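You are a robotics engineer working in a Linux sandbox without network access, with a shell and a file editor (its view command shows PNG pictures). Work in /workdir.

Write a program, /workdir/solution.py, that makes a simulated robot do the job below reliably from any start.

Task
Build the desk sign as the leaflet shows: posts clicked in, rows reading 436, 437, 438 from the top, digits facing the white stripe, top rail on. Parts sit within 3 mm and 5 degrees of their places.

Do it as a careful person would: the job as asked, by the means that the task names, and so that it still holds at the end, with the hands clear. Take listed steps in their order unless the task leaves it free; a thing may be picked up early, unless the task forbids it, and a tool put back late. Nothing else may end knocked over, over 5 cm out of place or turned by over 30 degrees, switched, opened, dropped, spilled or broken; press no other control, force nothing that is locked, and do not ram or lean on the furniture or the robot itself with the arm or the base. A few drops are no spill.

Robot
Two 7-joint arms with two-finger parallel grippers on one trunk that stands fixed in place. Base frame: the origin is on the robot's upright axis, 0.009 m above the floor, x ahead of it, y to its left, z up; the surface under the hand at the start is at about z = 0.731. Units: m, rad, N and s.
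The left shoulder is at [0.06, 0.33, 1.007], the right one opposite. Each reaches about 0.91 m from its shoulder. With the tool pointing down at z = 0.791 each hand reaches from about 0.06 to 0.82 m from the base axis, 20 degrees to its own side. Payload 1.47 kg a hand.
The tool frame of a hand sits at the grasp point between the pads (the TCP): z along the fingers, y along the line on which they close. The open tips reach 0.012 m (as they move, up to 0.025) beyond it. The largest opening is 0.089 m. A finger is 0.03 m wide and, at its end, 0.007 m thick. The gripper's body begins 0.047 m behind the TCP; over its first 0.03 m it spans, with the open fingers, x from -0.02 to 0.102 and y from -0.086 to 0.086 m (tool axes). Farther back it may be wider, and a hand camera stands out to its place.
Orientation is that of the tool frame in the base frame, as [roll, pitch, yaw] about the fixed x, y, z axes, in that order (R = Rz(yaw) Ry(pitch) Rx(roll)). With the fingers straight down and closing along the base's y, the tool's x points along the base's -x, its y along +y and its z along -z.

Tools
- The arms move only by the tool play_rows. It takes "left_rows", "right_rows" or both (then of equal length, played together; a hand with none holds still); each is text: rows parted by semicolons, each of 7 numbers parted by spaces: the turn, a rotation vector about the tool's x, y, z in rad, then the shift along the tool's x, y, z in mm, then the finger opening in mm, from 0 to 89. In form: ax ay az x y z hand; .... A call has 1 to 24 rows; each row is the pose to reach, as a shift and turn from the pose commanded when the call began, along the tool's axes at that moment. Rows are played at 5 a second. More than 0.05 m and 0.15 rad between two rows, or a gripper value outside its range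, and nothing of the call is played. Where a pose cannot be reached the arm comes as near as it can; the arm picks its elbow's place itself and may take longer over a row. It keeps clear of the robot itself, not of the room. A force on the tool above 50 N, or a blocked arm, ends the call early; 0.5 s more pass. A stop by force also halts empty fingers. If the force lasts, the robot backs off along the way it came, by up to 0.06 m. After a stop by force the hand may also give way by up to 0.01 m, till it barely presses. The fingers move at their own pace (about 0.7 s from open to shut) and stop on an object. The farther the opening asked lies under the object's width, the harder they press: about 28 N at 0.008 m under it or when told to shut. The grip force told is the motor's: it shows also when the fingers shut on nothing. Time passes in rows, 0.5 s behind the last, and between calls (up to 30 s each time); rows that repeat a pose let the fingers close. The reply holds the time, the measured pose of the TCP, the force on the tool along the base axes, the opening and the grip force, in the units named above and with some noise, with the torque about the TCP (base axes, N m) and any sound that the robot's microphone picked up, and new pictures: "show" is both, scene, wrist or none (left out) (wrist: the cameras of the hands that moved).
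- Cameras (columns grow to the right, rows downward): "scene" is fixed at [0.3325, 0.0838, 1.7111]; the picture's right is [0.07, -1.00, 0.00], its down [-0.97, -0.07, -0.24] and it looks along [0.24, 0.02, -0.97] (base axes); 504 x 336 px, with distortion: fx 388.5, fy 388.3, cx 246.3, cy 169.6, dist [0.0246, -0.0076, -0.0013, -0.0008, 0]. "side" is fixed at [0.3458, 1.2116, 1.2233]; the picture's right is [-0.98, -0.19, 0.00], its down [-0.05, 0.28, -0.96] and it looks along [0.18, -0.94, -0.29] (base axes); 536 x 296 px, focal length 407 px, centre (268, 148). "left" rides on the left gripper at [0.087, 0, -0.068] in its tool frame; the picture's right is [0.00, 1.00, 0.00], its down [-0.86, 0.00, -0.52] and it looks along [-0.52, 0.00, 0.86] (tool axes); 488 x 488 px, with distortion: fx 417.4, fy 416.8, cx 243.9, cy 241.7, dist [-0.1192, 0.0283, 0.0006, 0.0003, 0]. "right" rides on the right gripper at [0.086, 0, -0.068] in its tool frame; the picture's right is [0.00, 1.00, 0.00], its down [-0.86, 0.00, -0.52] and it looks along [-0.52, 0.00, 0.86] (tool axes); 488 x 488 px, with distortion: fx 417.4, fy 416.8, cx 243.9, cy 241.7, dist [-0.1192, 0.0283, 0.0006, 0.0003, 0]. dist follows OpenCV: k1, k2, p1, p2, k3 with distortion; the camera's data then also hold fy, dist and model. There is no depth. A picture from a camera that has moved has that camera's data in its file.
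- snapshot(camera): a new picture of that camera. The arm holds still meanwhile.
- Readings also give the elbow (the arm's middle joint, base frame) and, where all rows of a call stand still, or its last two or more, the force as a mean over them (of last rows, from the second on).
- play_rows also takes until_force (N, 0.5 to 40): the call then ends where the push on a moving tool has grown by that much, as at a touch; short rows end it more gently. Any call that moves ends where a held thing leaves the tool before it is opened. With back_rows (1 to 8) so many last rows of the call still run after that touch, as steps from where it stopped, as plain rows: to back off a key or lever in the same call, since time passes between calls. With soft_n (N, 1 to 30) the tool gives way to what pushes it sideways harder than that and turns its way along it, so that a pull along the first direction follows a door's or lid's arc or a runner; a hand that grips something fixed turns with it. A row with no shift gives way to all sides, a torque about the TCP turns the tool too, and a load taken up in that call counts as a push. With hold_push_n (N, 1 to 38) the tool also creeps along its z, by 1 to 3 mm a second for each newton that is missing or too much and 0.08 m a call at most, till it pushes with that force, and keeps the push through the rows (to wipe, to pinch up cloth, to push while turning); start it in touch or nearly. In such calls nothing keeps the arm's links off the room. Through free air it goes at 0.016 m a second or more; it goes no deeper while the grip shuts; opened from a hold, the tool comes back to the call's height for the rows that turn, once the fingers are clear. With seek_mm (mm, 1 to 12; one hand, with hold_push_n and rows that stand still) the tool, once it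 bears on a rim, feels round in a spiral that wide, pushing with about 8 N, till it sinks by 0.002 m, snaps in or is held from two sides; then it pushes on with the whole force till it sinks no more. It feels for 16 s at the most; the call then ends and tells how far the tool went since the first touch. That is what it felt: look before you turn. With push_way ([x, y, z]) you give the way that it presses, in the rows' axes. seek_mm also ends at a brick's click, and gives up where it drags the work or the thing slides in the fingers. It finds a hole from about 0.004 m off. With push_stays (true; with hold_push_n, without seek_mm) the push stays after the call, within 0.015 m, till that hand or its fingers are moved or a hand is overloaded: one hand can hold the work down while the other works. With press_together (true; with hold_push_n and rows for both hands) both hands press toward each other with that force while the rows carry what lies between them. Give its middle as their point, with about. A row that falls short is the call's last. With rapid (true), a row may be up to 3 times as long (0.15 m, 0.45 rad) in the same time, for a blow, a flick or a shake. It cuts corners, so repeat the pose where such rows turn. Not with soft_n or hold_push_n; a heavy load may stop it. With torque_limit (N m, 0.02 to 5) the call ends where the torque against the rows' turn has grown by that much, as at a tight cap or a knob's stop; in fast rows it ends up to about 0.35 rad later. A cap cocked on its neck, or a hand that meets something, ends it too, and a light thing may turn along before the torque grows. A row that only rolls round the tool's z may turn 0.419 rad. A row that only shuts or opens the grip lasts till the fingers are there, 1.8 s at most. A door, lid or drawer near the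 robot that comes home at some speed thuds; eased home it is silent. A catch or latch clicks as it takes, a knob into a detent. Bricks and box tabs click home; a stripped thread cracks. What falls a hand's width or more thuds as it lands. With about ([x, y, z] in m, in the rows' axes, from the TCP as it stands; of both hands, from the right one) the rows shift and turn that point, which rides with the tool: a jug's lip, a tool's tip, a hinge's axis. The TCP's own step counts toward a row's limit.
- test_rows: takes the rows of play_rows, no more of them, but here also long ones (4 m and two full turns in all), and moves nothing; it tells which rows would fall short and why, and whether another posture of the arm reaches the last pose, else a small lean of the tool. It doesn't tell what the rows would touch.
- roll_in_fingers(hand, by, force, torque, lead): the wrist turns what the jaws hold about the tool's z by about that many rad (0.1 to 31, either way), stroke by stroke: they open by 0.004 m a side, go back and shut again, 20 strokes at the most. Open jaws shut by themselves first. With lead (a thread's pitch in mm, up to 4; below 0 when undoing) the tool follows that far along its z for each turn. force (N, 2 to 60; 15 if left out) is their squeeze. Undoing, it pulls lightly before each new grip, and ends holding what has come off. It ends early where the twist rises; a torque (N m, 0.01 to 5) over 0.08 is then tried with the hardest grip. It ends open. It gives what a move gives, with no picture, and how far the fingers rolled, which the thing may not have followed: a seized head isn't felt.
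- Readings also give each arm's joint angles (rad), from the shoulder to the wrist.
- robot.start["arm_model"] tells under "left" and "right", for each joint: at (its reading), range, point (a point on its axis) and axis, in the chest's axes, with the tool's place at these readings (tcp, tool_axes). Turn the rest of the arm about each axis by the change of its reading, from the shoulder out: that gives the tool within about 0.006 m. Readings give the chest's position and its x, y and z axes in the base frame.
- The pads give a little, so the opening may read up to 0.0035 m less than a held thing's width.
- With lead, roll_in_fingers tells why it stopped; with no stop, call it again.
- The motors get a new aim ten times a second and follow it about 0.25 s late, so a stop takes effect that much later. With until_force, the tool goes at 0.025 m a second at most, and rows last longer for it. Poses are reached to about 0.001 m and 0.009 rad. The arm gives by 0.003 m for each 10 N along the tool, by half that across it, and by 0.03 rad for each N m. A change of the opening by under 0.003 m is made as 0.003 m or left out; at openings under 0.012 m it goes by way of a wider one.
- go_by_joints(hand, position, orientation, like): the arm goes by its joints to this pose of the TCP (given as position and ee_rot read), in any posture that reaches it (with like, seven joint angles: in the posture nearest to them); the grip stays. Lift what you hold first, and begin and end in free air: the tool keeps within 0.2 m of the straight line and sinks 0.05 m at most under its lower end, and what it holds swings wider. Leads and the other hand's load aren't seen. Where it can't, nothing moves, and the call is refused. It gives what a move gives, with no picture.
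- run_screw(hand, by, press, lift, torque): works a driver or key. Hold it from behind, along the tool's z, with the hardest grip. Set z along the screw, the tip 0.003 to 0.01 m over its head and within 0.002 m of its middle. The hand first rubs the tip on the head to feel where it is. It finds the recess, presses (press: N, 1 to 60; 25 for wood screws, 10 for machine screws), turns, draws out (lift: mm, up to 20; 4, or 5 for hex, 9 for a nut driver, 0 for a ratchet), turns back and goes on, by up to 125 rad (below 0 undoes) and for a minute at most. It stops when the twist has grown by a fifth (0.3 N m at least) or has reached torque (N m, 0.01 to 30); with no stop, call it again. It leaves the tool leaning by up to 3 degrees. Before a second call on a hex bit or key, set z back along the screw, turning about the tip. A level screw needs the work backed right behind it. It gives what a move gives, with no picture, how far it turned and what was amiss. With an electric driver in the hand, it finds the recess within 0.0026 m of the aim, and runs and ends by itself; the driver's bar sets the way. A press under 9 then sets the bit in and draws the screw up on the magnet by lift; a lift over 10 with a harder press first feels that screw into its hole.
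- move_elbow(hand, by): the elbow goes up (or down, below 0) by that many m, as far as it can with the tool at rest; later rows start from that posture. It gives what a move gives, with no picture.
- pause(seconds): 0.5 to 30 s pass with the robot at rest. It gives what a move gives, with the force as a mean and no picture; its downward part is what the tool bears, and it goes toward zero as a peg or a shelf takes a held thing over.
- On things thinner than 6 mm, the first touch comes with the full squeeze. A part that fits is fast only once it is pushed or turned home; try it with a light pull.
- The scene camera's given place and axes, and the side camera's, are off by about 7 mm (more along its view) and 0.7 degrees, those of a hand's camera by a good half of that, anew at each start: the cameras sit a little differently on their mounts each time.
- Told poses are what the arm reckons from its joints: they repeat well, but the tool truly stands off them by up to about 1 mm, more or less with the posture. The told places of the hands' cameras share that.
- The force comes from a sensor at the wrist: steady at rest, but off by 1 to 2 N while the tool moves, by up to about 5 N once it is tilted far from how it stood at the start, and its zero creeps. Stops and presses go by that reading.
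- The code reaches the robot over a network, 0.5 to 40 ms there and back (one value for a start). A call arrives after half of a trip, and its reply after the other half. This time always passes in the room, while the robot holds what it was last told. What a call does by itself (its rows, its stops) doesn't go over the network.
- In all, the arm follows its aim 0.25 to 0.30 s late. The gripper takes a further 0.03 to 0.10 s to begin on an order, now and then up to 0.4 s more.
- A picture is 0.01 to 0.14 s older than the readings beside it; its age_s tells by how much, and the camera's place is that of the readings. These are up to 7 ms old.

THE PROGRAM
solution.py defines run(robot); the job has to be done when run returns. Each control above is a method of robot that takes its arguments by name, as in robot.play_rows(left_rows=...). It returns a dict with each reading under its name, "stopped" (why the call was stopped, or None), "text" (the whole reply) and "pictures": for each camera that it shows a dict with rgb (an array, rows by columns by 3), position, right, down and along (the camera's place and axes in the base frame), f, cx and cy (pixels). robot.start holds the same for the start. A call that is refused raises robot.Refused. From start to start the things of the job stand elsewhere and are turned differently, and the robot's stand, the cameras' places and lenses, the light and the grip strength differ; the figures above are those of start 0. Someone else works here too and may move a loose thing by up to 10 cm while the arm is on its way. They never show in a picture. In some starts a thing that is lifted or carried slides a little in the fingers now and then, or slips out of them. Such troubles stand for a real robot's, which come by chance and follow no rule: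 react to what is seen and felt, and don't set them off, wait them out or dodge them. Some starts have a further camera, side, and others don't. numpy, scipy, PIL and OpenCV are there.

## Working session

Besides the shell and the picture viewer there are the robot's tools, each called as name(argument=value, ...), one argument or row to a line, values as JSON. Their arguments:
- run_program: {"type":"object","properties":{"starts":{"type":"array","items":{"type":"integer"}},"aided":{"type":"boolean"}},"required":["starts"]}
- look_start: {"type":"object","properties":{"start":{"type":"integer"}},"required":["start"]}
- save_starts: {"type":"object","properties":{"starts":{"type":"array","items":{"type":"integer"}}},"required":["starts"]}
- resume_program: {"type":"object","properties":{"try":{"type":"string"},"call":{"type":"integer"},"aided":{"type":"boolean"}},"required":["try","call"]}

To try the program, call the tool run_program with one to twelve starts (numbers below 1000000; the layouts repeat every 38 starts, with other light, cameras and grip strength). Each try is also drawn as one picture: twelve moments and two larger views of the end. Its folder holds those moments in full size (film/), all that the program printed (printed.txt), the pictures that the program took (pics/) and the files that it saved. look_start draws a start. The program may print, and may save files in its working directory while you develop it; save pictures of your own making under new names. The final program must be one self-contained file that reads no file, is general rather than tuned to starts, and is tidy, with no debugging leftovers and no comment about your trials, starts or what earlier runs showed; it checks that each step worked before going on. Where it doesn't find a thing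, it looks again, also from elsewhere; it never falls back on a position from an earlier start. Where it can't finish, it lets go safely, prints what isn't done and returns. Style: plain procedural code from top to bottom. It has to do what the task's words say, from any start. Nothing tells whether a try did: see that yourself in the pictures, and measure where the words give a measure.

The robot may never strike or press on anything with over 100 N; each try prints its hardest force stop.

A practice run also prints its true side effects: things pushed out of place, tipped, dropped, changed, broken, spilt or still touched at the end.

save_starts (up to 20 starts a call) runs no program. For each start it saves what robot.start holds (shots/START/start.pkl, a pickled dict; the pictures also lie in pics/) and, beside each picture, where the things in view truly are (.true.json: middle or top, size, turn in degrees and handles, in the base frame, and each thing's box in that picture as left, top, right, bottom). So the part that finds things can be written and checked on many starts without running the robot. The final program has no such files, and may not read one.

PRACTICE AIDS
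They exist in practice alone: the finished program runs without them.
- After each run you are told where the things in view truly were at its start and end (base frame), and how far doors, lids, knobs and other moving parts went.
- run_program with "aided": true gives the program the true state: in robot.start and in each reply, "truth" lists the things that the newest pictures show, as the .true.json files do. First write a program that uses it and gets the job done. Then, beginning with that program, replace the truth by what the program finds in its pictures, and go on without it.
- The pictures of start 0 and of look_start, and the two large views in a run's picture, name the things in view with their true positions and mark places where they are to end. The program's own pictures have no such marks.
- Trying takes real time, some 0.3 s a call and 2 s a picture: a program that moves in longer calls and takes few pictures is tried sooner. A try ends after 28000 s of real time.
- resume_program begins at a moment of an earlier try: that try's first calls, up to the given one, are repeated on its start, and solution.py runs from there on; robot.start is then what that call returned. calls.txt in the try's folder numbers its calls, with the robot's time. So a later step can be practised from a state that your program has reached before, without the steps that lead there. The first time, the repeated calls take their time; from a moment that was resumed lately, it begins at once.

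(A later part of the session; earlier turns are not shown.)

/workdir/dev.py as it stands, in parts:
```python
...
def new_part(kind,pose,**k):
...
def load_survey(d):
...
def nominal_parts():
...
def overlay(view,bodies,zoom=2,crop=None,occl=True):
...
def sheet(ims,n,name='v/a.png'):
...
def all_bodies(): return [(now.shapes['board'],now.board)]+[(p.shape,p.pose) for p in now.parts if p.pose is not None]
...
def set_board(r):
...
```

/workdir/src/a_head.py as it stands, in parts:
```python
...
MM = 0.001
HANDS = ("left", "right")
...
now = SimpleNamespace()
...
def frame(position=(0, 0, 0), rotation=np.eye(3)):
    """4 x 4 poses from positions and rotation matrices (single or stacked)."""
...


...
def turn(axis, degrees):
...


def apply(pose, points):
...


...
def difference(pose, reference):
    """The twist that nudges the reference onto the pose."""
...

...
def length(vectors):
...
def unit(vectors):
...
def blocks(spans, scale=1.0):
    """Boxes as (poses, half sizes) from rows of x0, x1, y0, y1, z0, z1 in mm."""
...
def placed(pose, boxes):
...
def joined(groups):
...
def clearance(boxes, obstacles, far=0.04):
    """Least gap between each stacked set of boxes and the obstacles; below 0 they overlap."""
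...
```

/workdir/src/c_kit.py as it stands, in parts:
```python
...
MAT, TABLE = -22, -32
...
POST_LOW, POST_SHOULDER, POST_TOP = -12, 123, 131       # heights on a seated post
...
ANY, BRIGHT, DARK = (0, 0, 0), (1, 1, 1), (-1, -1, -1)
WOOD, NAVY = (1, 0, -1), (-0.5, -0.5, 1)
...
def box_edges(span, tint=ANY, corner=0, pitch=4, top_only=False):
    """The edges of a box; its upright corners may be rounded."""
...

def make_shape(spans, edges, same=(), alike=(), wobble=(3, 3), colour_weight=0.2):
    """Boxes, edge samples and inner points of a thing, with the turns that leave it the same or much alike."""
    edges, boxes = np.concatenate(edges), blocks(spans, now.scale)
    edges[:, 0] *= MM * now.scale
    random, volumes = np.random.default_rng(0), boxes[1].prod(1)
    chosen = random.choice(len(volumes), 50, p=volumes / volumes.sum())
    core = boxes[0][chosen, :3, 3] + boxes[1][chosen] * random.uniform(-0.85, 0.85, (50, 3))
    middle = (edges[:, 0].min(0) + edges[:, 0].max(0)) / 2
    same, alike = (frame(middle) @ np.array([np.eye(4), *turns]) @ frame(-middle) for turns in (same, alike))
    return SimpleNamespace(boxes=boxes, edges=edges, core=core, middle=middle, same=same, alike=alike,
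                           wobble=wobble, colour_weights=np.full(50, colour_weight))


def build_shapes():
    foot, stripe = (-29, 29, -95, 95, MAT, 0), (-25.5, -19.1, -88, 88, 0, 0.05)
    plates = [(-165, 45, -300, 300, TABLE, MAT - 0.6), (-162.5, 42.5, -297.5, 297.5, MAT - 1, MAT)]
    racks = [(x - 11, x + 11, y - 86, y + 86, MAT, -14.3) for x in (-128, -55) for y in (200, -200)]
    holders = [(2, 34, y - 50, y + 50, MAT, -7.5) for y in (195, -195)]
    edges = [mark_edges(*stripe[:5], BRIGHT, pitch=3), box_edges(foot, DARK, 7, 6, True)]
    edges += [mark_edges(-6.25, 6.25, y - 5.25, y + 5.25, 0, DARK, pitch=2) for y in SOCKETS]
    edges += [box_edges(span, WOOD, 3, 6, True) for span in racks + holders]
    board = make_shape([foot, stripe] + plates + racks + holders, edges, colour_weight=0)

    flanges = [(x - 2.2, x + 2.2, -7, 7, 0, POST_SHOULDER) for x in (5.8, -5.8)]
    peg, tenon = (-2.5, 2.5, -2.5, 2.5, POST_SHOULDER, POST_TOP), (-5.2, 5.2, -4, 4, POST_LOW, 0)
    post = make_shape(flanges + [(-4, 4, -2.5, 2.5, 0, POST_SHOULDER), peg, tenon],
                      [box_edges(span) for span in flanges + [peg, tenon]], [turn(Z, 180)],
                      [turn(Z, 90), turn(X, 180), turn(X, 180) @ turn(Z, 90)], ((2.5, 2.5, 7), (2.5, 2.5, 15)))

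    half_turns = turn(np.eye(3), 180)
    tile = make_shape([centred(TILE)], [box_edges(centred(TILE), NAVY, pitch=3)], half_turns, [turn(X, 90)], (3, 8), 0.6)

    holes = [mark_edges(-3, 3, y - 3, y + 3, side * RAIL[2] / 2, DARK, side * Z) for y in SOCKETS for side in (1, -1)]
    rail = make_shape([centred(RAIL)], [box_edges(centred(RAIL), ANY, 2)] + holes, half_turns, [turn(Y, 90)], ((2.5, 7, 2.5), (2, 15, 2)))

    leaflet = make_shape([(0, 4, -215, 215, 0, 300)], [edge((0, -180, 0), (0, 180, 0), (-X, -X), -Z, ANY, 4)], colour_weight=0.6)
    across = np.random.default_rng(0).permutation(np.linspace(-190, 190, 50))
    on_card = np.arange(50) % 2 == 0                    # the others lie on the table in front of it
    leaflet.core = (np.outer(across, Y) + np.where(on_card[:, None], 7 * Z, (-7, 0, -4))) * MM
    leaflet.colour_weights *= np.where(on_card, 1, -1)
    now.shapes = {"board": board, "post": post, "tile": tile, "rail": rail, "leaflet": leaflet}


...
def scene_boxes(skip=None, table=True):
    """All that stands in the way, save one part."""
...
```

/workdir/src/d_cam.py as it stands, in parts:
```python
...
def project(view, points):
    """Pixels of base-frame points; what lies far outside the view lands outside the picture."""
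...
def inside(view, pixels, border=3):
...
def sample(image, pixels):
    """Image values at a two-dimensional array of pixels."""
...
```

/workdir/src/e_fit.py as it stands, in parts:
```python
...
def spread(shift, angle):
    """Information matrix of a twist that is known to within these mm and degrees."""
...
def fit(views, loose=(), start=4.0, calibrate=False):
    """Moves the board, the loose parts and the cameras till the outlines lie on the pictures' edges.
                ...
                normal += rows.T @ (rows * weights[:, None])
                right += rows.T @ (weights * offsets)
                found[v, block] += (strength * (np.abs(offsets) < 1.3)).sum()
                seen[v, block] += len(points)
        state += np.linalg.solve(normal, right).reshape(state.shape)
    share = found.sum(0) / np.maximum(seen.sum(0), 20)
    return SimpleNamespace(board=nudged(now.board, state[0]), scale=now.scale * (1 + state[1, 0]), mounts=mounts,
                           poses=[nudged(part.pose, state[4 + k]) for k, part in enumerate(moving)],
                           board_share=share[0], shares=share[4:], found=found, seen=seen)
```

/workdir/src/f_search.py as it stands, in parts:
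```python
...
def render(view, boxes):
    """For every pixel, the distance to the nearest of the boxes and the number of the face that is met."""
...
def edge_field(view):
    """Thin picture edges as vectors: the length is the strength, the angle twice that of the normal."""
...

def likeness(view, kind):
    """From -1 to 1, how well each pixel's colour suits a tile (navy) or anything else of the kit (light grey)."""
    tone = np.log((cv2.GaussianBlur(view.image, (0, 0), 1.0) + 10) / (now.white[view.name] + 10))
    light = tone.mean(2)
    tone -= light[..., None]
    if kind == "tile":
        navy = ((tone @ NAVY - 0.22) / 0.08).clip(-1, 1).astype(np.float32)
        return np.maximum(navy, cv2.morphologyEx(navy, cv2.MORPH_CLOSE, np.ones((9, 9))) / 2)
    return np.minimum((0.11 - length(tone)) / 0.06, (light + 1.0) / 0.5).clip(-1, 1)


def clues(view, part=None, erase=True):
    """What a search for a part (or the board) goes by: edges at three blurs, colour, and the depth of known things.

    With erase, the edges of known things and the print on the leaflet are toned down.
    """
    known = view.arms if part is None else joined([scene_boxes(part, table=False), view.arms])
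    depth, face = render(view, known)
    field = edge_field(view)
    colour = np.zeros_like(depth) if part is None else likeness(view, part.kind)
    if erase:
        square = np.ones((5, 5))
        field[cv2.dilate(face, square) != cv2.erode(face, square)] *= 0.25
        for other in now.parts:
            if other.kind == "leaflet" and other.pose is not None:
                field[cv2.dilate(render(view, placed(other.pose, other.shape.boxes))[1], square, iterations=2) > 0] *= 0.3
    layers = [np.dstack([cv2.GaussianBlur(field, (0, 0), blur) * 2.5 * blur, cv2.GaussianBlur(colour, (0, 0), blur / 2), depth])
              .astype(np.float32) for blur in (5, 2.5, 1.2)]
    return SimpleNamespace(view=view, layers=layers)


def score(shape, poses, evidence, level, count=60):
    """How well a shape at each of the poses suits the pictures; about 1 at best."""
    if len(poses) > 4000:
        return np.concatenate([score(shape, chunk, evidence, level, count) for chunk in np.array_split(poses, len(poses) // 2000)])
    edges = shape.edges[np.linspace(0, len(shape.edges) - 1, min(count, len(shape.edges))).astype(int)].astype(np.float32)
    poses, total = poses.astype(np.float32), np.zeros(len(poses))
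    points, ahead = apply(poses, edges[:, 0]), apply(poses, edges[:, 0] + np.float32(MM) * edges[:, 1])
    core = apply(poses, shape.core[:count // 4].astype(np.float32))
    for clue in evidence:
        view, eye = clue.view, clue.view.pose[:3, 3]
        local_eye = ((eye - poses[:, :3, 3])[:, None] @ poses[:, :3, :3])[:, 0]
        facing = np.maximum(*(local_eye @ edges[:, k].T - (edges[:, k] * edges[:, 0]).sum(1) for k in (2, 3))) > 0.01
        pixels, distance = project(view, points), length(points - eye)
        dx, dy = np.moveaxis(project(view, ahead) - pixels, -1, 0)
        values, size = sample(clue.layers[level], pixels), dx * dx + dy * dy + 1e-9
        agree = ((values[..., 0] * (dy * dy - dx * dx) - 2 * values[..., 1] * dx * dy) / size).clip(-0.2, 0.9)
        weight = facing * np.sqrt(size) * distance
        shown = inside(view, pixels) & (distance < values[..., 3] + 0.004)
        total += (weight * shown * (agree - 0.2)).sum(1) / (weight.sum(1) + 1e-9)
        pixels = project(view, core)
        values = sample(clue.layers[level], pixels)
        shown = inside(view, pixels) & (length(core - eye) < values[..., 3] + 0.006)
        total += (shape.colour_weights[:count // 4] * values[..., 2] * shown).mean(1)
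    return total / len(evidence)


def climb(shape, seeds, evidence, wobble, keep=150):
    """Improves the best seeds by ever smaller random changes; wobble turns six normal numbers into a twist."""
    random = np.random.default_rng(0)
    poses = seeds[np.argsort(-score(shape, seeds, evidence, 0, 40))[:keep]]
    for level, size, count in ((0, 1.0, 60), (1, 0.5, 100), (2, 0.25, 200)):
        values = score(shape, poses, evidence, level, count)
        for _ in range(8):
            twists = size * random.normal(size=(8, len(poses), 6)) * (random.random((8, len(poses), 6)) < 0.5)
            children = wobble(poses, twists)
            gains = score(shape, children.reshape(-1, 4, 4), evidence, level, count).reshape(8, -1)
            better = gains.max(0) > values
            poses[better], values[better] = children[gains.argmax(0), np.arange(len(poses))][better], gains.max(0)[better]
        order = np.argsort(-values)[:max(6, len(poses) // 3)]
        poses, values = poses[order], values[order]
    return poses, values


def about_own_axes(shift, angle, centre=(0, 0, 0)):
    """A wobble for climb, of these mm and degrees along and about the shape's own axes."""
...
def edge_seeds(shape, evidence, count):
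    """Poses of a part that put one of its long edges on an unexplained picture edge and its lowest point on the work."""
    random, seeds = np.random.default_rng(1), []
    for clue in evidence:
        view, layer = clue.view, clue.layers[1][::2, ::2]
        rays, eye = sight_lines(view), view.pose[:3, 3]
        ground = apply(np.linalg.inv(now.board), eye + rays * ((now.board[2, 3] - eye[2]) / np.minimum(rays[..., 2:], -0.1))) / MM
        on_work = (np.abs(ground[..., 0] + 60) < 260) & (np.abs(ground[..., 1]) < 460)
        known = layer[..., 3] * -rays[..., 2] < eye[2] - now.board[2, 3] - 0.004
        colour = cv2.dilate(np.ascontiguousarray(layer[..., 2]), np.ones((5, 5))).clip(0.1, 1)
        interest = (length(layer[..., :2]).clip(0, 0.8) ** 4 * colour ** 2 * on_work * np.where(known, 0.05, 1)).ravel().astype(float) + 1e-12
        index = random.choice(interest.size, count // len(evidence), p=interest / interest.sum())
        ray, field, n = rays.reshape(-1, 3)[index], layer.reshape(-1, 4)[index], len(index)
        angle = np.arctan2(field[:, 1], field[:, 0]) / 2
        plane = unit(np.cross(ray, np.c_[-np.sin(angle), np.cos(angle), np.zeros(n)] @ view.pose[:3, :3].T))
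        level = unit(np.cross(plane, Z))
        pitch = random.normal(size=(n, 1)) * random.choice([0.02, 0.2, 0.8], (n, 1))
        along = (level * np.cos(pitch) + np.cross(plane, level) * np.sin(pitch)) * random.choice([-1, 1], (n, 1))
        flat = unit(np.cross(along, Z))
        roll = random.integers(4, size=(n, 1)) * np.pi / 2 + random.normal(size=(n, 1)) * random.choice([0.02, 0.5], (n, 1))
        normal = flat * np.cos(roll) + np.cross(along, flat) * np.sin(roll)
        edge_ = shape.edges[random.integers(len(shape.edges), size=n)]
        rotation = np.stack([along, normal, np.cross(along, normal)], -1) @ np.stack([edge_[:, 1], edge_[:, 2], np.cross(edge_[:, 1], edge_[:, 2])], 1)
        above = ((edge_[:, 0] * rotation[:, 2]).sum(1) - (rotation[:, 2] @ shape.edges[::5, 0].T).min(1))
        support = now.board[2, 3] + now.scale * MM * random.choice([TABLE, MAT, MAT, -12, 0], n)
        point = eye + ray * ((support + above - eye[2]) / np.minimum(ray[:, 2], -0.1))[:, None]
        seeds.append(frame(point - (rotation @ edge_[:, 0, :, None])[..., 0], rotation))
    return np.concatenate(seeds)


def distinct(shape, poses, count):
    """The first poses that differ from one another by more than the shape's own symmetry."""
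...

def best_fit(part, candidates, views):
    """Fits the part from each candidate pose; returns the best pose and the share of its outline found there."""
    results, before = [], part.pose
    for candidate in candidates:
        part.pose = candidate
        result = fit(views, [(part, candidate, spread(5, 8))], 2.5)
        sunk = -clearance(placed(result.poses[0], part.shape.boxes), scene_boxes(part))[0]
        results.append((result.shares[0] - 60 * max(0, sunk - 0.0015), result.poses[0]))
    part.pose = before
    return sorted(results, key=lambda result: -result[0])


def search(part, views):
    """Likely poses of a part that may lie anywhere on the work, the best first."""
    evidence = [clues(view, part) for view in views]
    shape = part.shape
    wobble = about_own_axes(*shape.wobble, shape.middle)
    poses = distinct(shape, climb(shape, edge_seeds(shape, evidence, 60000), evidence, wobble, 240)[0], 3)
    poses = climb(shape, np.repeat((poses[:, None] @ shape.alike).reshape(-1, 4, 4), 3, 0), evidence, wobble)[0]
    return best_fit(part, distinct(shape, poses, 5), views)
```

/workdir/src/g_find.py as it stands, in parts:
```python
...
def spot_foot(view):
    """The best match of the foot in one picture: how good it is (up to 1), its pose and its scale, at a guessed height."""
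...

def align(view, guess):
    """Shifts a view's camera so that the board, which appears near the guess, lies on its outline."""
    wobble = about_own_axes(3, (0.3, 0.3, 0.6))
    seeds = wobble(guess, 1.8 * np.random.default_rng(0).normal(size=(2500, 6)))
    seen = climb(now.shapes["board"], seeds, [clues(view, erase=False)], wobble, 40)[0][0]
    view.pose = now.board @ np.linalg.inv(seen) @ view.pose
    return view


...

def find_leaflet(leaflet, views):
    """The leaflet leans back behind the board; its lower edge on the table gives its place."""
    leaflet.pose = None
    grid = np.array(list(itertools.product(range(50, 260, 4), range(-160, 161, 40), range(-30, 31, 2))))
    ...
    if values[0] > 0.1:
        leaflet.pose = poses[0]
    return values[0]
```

View /workdir/v/a.png

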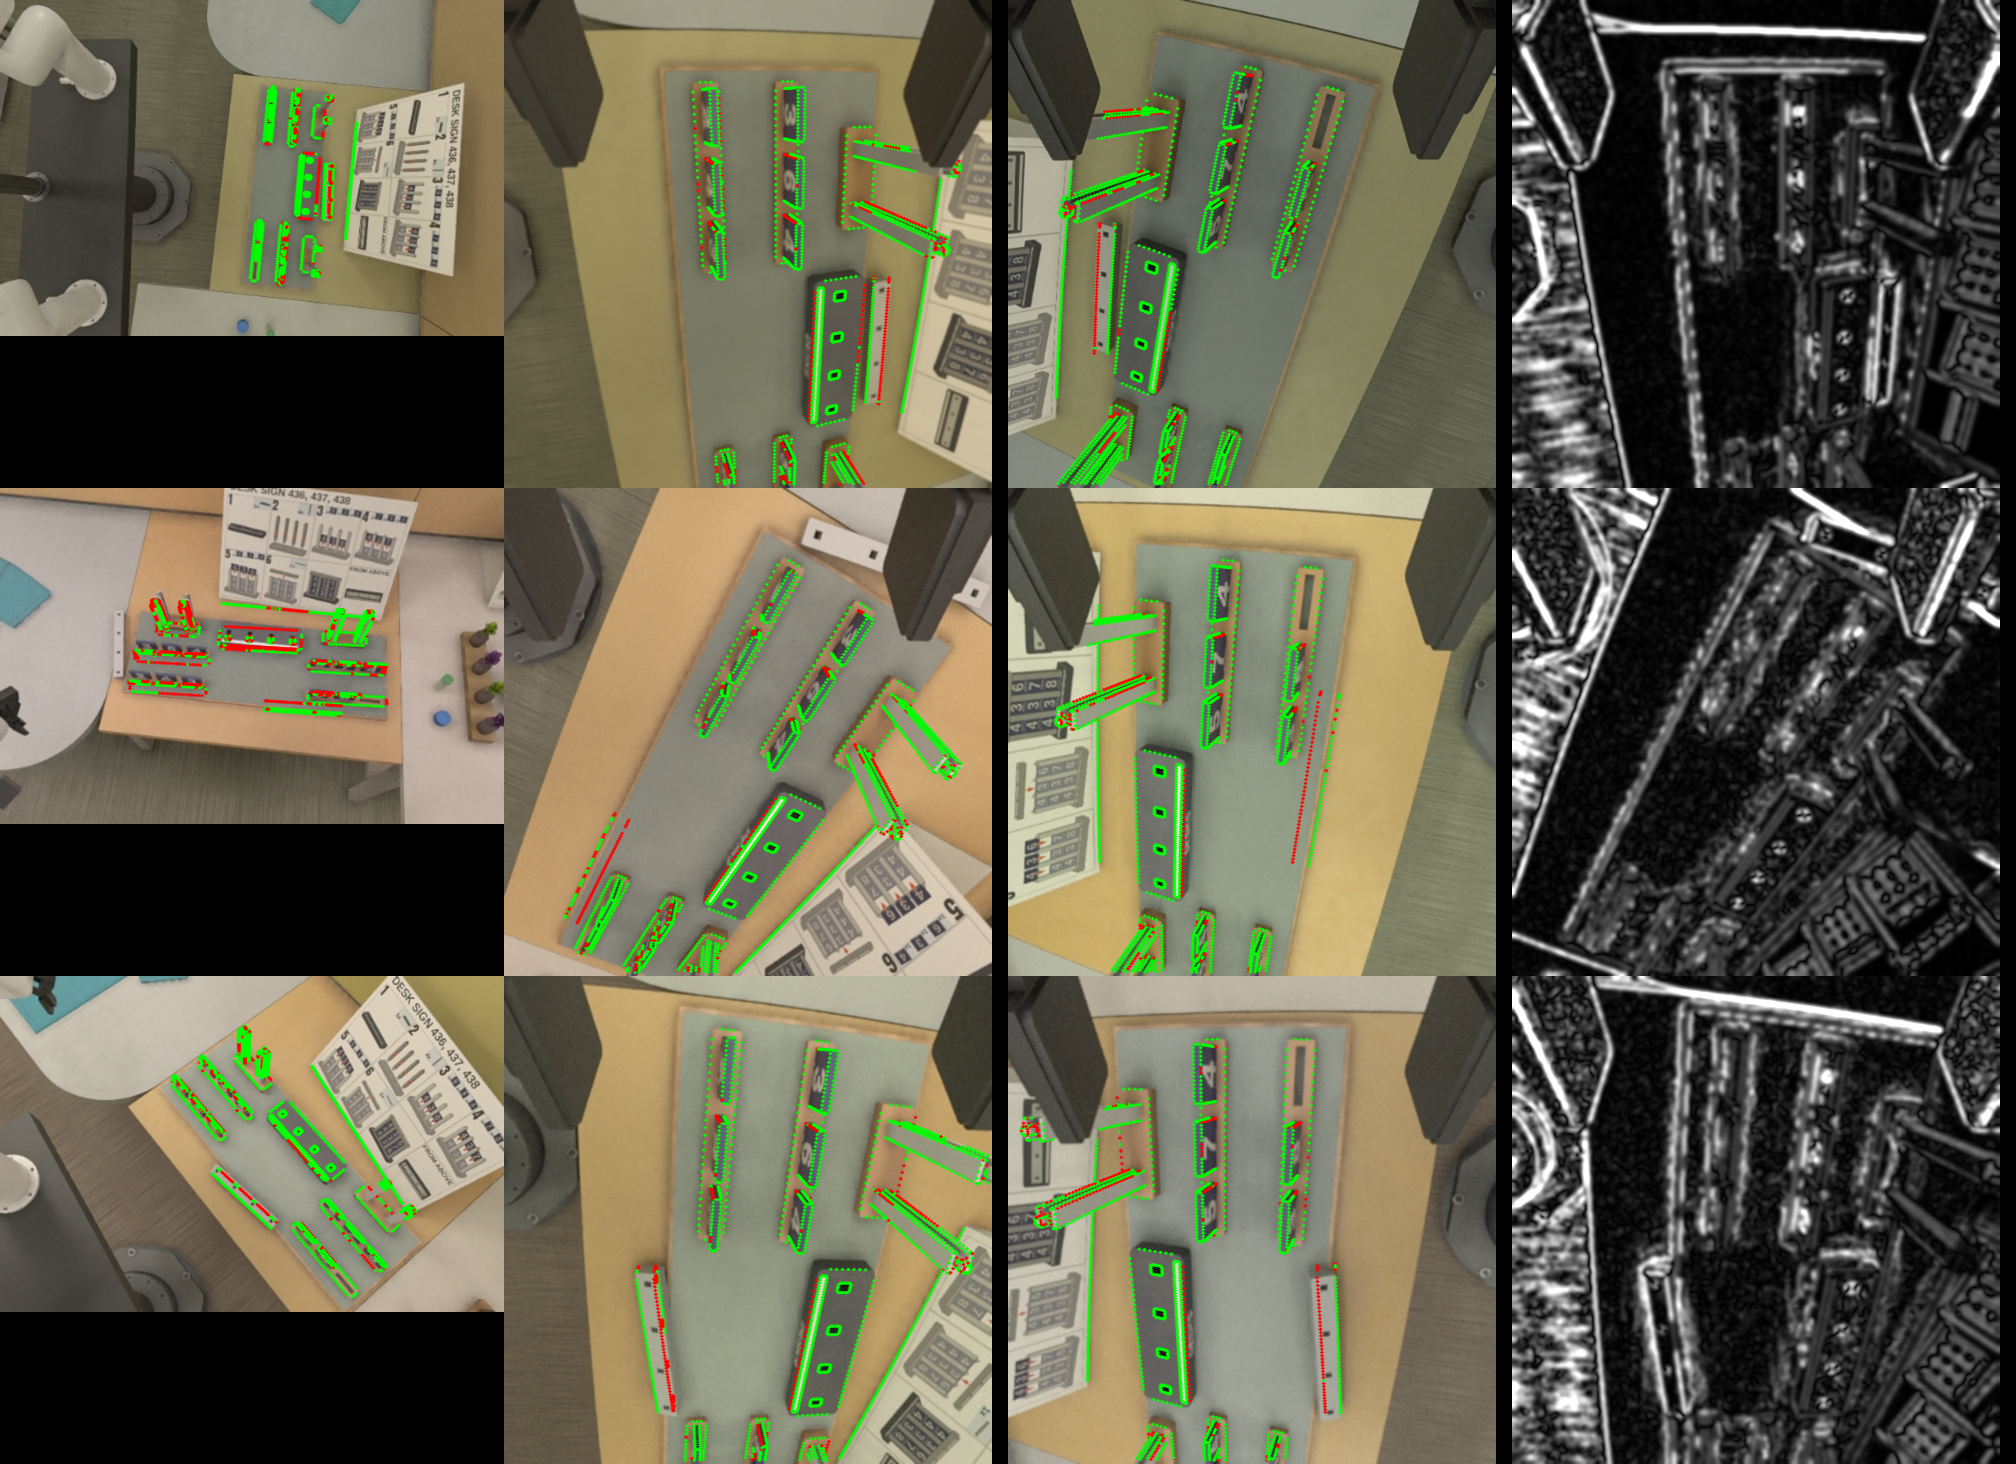

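```bash
cd /workdir/src && python - <<'E'
s=open('c_kit.py').read()
s=s.replace('''def make_shape(spans, edges, same=(), alike=(), wobble=(3, 3), colour_weight=0.2):
    """Boxes, edge samples and inner points of a thing, with the turns that leave it the same or much alike."""
    edges, boxes = np.concatenate(edges), blocks(spans, now.scale)
    edges[:, 0] *= MM * now.scale
''','''def make_shape(spans, edges, hull=None, same=(), alike=(), wobble=(3, 3), colour_weight=0.4):
    """Boxes, edge samples, outer edges and inner points of a thing, and the turns that leave it the same or alike."""
    edges, hull, boxes = np.concatenate(edges), np.concatenate(hull or edges[:1]), blocks(spans, now.scale)
    edges[:, 0] *= MM * now.scale
    hull[:, 0] *= MM * now.scale
''').replace("edges=edges, core=core","edges=edges, hull=hull, core=core")
s=s.replace("edges, colour_weight=0)","edges)")
s=s.replace('''[box_edges(span) for span in flanges + [peg, tenon]], [turn(Z, 180)],
''','''[box_edges(span) for span in flanges + [peg, tenon]],
                      [box_edges(span) for span in ((-8, 8, -7, 7, 0, POST_SHOULDER), peg, tenon)], [turn(Z, 180)],
''')
s=s.replace("NAVY, pitch=3)], half_turns","NAVY, pitch=3)], None, half_turns").replace("+ holes, half_turns","+ holes, None, half_turns")
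s=s.replace("(-X, -X), -Z, ANY, 4)]","(-X, X), -Z, ANY, 4)]")
open('c_kit.py','w').write(s)

s=open('e_fit.py').read()
s=s.replace("board_share=share[0], shares=share[4:], found=found, seen=seen)","board_share=share[0], shares=share[4:], gains=(found - 0.35 * seen).sum(0)[4:], found=found, seen=seen)")
open('e_fit.py','w').write(s)

s=open('f_search.py').read()
a=s.index("def likeness"); b=s.index("def clues")
s=s[:a]+'''def likeness(view, kind):
    """From -1 to 1, how well each pixel's colour suits a tile (navy) or the rest (neutral and lighter than the mat)."""
    tone = np.log(cv2.GaussianBlur(view.image, (0, 0), 1.0) + 10)
    light = tone.mean(2) - now.mat_light[view.name]
    tone -= now.white[view.name]
    tone -= tone.mean(2, keepdims=True)
    if kind == "tile":
        navy = ((tone @ NAVY - 0.22) / 0.08).clip(-1, 1).astype(np.float32)
        return np.maximum(navy, cv2.morphologyEx(navy, cv2.MORPH_CLOSE, np.ones((9, 9))) / 2)
    lighter = np.maximum((light - 0.06) / 0.1, np.minimum(-0.3, (light + 0.3) / 0.3))
    return np.minimum((0.13 - length(tone)) / 0.06, lighter).clip(-1, 1)


'''+s[b:]
s=s.replace('''def clues(view, part=None, erase=True):
    """What a search for a part (or the board) goes by''','''def clues(view, part, erase=True):
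    """What a search for a part goes by''').replace('''    known = view.arms if part is None else joined([scene_boxes(part, table=False), view.arms])
    depth, face = render(view, known)
    field = edge_field(view)
    colour = np.zeros_like(depth) if part is None else likeness(view, part.kind)
''','''    depth, face = render(view, joined([scene_boxes(part, table=False), view.arms]))
    field, colour = edge_field(view), likeness(view, part.kind)
''').replace("square = np.ones((5, 5))","square = np.ones((7, 7))").replace("square, iterations=2)","square)")
s=s.replace("edges = shape.edges[np.linspace(0, len(shape.edges) - 1, min(count, len(shape.edges)))","edges = shape.hull[np.linspace(0, len(shape.hull) - 1, min(count, len(shape.hull)))")
s=s.replace("facing = np.maximum(*(local_eye @ edges[:, k].T - (edges[:, k] * edges[:, 0]).sum(1) for k in (2, 3))) > 0.01","rim = np.multiply(*(local_eye @ edges[:, k].T - (edges[:, k] * edges[:, 0]).sum(1) for k in (2, 3))) < 0")
s=s.replace("weight = facing * np.sqrt","weight = rim * np.sqrt")
s=s.replace("poses, total = poses.astype(np.float32), np.zeros(len(poses))","poses, (total, looks) = poses.astype(np.float32), np.zeros((2, len(poses)))")
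s=s.replace('''.mean(1)
    return total / len(evidence)''','''.mean(1)
        looks += shown.mean(1)
    return total / (looks + 1)''')
s=s.replace("edge_ = shape.edges[random.integers(len(shape.edges), size=n)]","edge_ = shape.hull[random.integers(len(shape.hull), size=n)]").replace("shape.edges[::5, 0].T","shape.hull[::3, 0].T")
a=s.index("def best_fit")
s=s[:a]+'''def best_fit(part, candidates, views):
    """Fits the part from each candidate pose: (merit, share of its outline that was found, pose), the best first."""
    results, before = [], part.pose
    for candidate in candidates:
        part.pose = candidate
        result = fit(views, [(part, candidate, spread(5, 8))], 2.5)
        sunk = -clearance(placed(result.poses[0], part.shape.boxes), scene_boxes(part))[0]
        results.append((result.gains[0] / len(views) - 5000 * max(0, sunk - 0.002), result.shares[0], result.poses[0]))
    part.pose = before
    return sorted(results, key=lambda result: -result[0])


def search(part, views, seeds=None):
    """Likely poses of a part that may lie anywhere on the work or near the seeds, as best_fit gives them."""
    evidence, shape = [clues(view, part) for view in views], part.shape
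    wobble = about_own_axes(*shape.wobble, shape.middle)
    seeds = edge_seeds(shape, evidence, 60000) if seeds is None else seeds
    candidates = []
    for pose in distinct(shape, climb(shape, seeds, evidence, wobble, 240)[0], 2):
        candidates += [climb(shape, np.array([variant] * 6), evidence, wobble, first=1)[0][0] for variant in pose @ shape.alike]
    return best_fit(part, distinct(shape, candidates, 8), views)


'''
s=s.replace("def climb(shape, seeds, evidence, wobble, keep=150):","def climb(shape, seeds, evidence, wobble, keep=150, first=0):").replace("in ((0, 1.0, 60), (1, 0.5, 100), (2, 0.25, 200)):","in ((0, 1.0, 90), (1, 0.5, 140), (2, 0.25, 200))[first:]:").replace("evidence, 0, 40)","evidence, 0, 56)")
open('f_search.py','w').write(s)

s=open('g_find.py').read()
a=s.index("def align"); b=s.index("def find_leaflet")
s=s[:a]+'''def guess_board(views):
    """Sets the board where the sight lines to the foot meet, and shifts each view's camera to agree with that."""
    eyes = np.array([view.pose[:3, 3] for view in views])
    spots = np.array([view.spot[1] for view in views])
    rays = unit(spots[:, :3, 3] - eyes)
    across = np.eye(3) - rays[:, :, None] * rays[:, None]
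    weights = length(spots[:, :3, 3] - eyes)[:, None, None] ** -2
    level = 0.3 * np.outer(Z, Z)
    centre = np.linalg.solve((weights * across).sum(0) + level, (weights * across @ eyes[..., None]).sum(0)[:, 0] + level @ spots[0, :3, 3])
    now.board = frame(centre, Rotation.from_matrix(spots[:, :3, :3]).mean().as_matrix())
    now.scale = np.median([view.spot[2] for view in views] * (eyes[:, 2] - centre[2]) / (eyes[:, 2] - spots[:, 2, 3]))
    for view, shift in zip(views, (across @ (centre - eyes)[..., None])[..., 0]):
        view.pose = frame(shift) @ view.pose


def note_colours(name, views):
    """The stripe gives a camera's white, the mat its measure of brightness."""
    stripe = [(-22.3, y, 0) for y in range(-80, 81, 4)]
    mat = list(itertools.product(range(-150, -40, 10), range(-100, 101, 10), [MAT]))
    tones = [[], []]
    for view in views:
        for found, points in zip(tones, (stripe, mat)):
            pixels = project(view, apply(now.board, np.array(points) * MM * now.scale))
            found.extend(np.log(sample(view.image, pixels[None])[0] + 10)[inside(view, pixels) & (view.name == name)])
    now.white[name], now.mat_light[name] = np.percentile(tones[0], 70, axis=0), np.median(np.mean(tones[1], 1))


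'''+s[b:]
open('g_find.py','w').write(s)
E
cd /workdir; cat >> dev.py <<'E'
def prep(d,verbose=False):
    D,V=load_survey(d); now.table=0.731
    C=[v for v in V if v.tag in('scene','first','cal1','cal2','cal3')]
    for v in C: v.spot=spot_foot(v)
    if verbose: print([round(v.spot[0],2) for v in C])
    guess_board(C); nominal_parts()
    if verbose: print('guess',difference(now.board,D['board'])*1000,now.scale,D['scale'])
    r=fit(C,start=4,calibrate=True); set_board(r)
    for v in V:
        if not hasattr(v,'spot'): v.pose=v.told@now.mount[v.name]
    r=fit(V,start=3,calibrate=True); set_board(r)
    now.white={}; now.mat_light={}
    for n in('scene',)+HANDS: note_colours(n,V)
    return D,V,r
E
cat > t5.py <<'E'
exec(open('dev.py').read())
ims=[]
for d in sys.argv[1:]:
    t=time.time(); D,V,r=prep(d,True); print(round(time.time()-t),r.found[:,0]/r.seen[:,0],difference(r.board,D['board'])*1000,[difference(r.mounts[h],np.eye(4))*1000 for h in HANDS])
    lf=new_part('leaflet',None); now.parts.append(lf); W=[V[i] for i in(0,1,2,7,8)]
    print('leaflet',find_leaflet(lf,W),lf.pose[:3,3]*1000)
    rail=new_part('rail',None); now.parts.append(rail)
    t=time.time(); res=search(rail,W); print(round(time.time()-t),[(round(float(a)),round(float(b),2),np.round(p[:3,3]*1000,1)) for a,b,p in res],[x['centre'] for x in D['truth'] if 'rail' in x['name']])
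    rail.pose=res[0][2]
    c=clues(V[2],rail)
    ims+=[overlay(V[i],all_bodies(),1) for i in (0,2,8)]+[np.dstack([c.layers[2][...,2]*127+128]*3).clip(0,255).astype(np.uint8)[::-1,::-1]]
sheet(ims,4)
E
python t5.py runs/011_start{8,25,12}
```

```text
[0.88, 0.83, 0.88, 0.92, 0.9, 0.86, 0.85, 0.92, 0.86]
guess [-0.49 -0.43  0.91  0.    0.    3.53] 0.9818649137240987 0.981613687811435
9 [0.79 0.84 0.82 0.92 0.9  0.95 0.87 0.84 0.91 0.92 0.92 0.92 0.95] [-0.51  0.56 -0.41  0.79  0.69  0.34] [array([ 2.4 ,  0.58, -1.85, -6.57,  3.31,  0.15]), array([-2.19, -2.93, -4.81,  5.94,  1.14,  3.38])]
leaflet 1.0093345347495817 [829.7   9.7 749.8]
5 [(50, 0.64, array([761.1, -21.8, 757.1])), (36, 0.7, array([758.4, -20.2, 762.3]))] [[0.759, -0.022, 0.757]]
[0.86, 0.9, 0.9, 0.91, 0.86, 0.9, 0.92, 0.92, 0.84]
guess [-3.13 -0.96  3.56  0.    0.   -4.12] 0.9644572768750067 0.9736985616138543
9 [0.87 0.88 0.89 0.92 0.98 0.98 0.96 0.9  0.9  0.92 0.99 0.98 0.83] [-0.66 -0.57 -0.84 -1.28  0.93 -0.2 ] [array([-2.71, -2.18, -1.9 ,  2.4 , -4.23, -1.22]), array([-1.31, -2.07,  0.92, -2.59,  7.1 , -0.73])]
leaflet 0.9174574477464231 [772.63  16.   741.19]
6 [(36, 0.91, array([618.8, 415.6, 748.3])), (5, 0.52, array([619.4, 415.8, 750.8])), (-3, 0.52, array([619.9, 414.2, 755.1]))] [[0.62, 0.415, 0.748]]
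[0.91, 0.91, 0.92, 0.93, 0.89, 0.91, 0.9, 0.91, 0.84]
guess [ 0.06 -0.18 -2.82  0.    0.   -1.26] 1.0696524749962066 1.0503379820530199
10 [0.81 0.88 0.88 0.92 0.97 0.97 0.95 0.82 0.87 0.91 0.98 0.95 0.88] [-0.95  0.37 -0.03 -0.13  1.25  3.24] [array([ 6.98,  0.75,  8.52, -1.22,  0.24, -2.61]), array([ 0.49, -1.16, -2.81, -1.05,  0.85, -3.85])]
leaflet 0.9849755861323266 [753.62  -4.13 738.56]
6 [(74, 0.84, array([462. ,  32.5, 753.9])), (48, 0.64, array([462.3,  31.8, 758. ])), (23, 0.52, array([463.7,  33.5, 760.7]))] [[0.467, 0.033, 0.753]]
```

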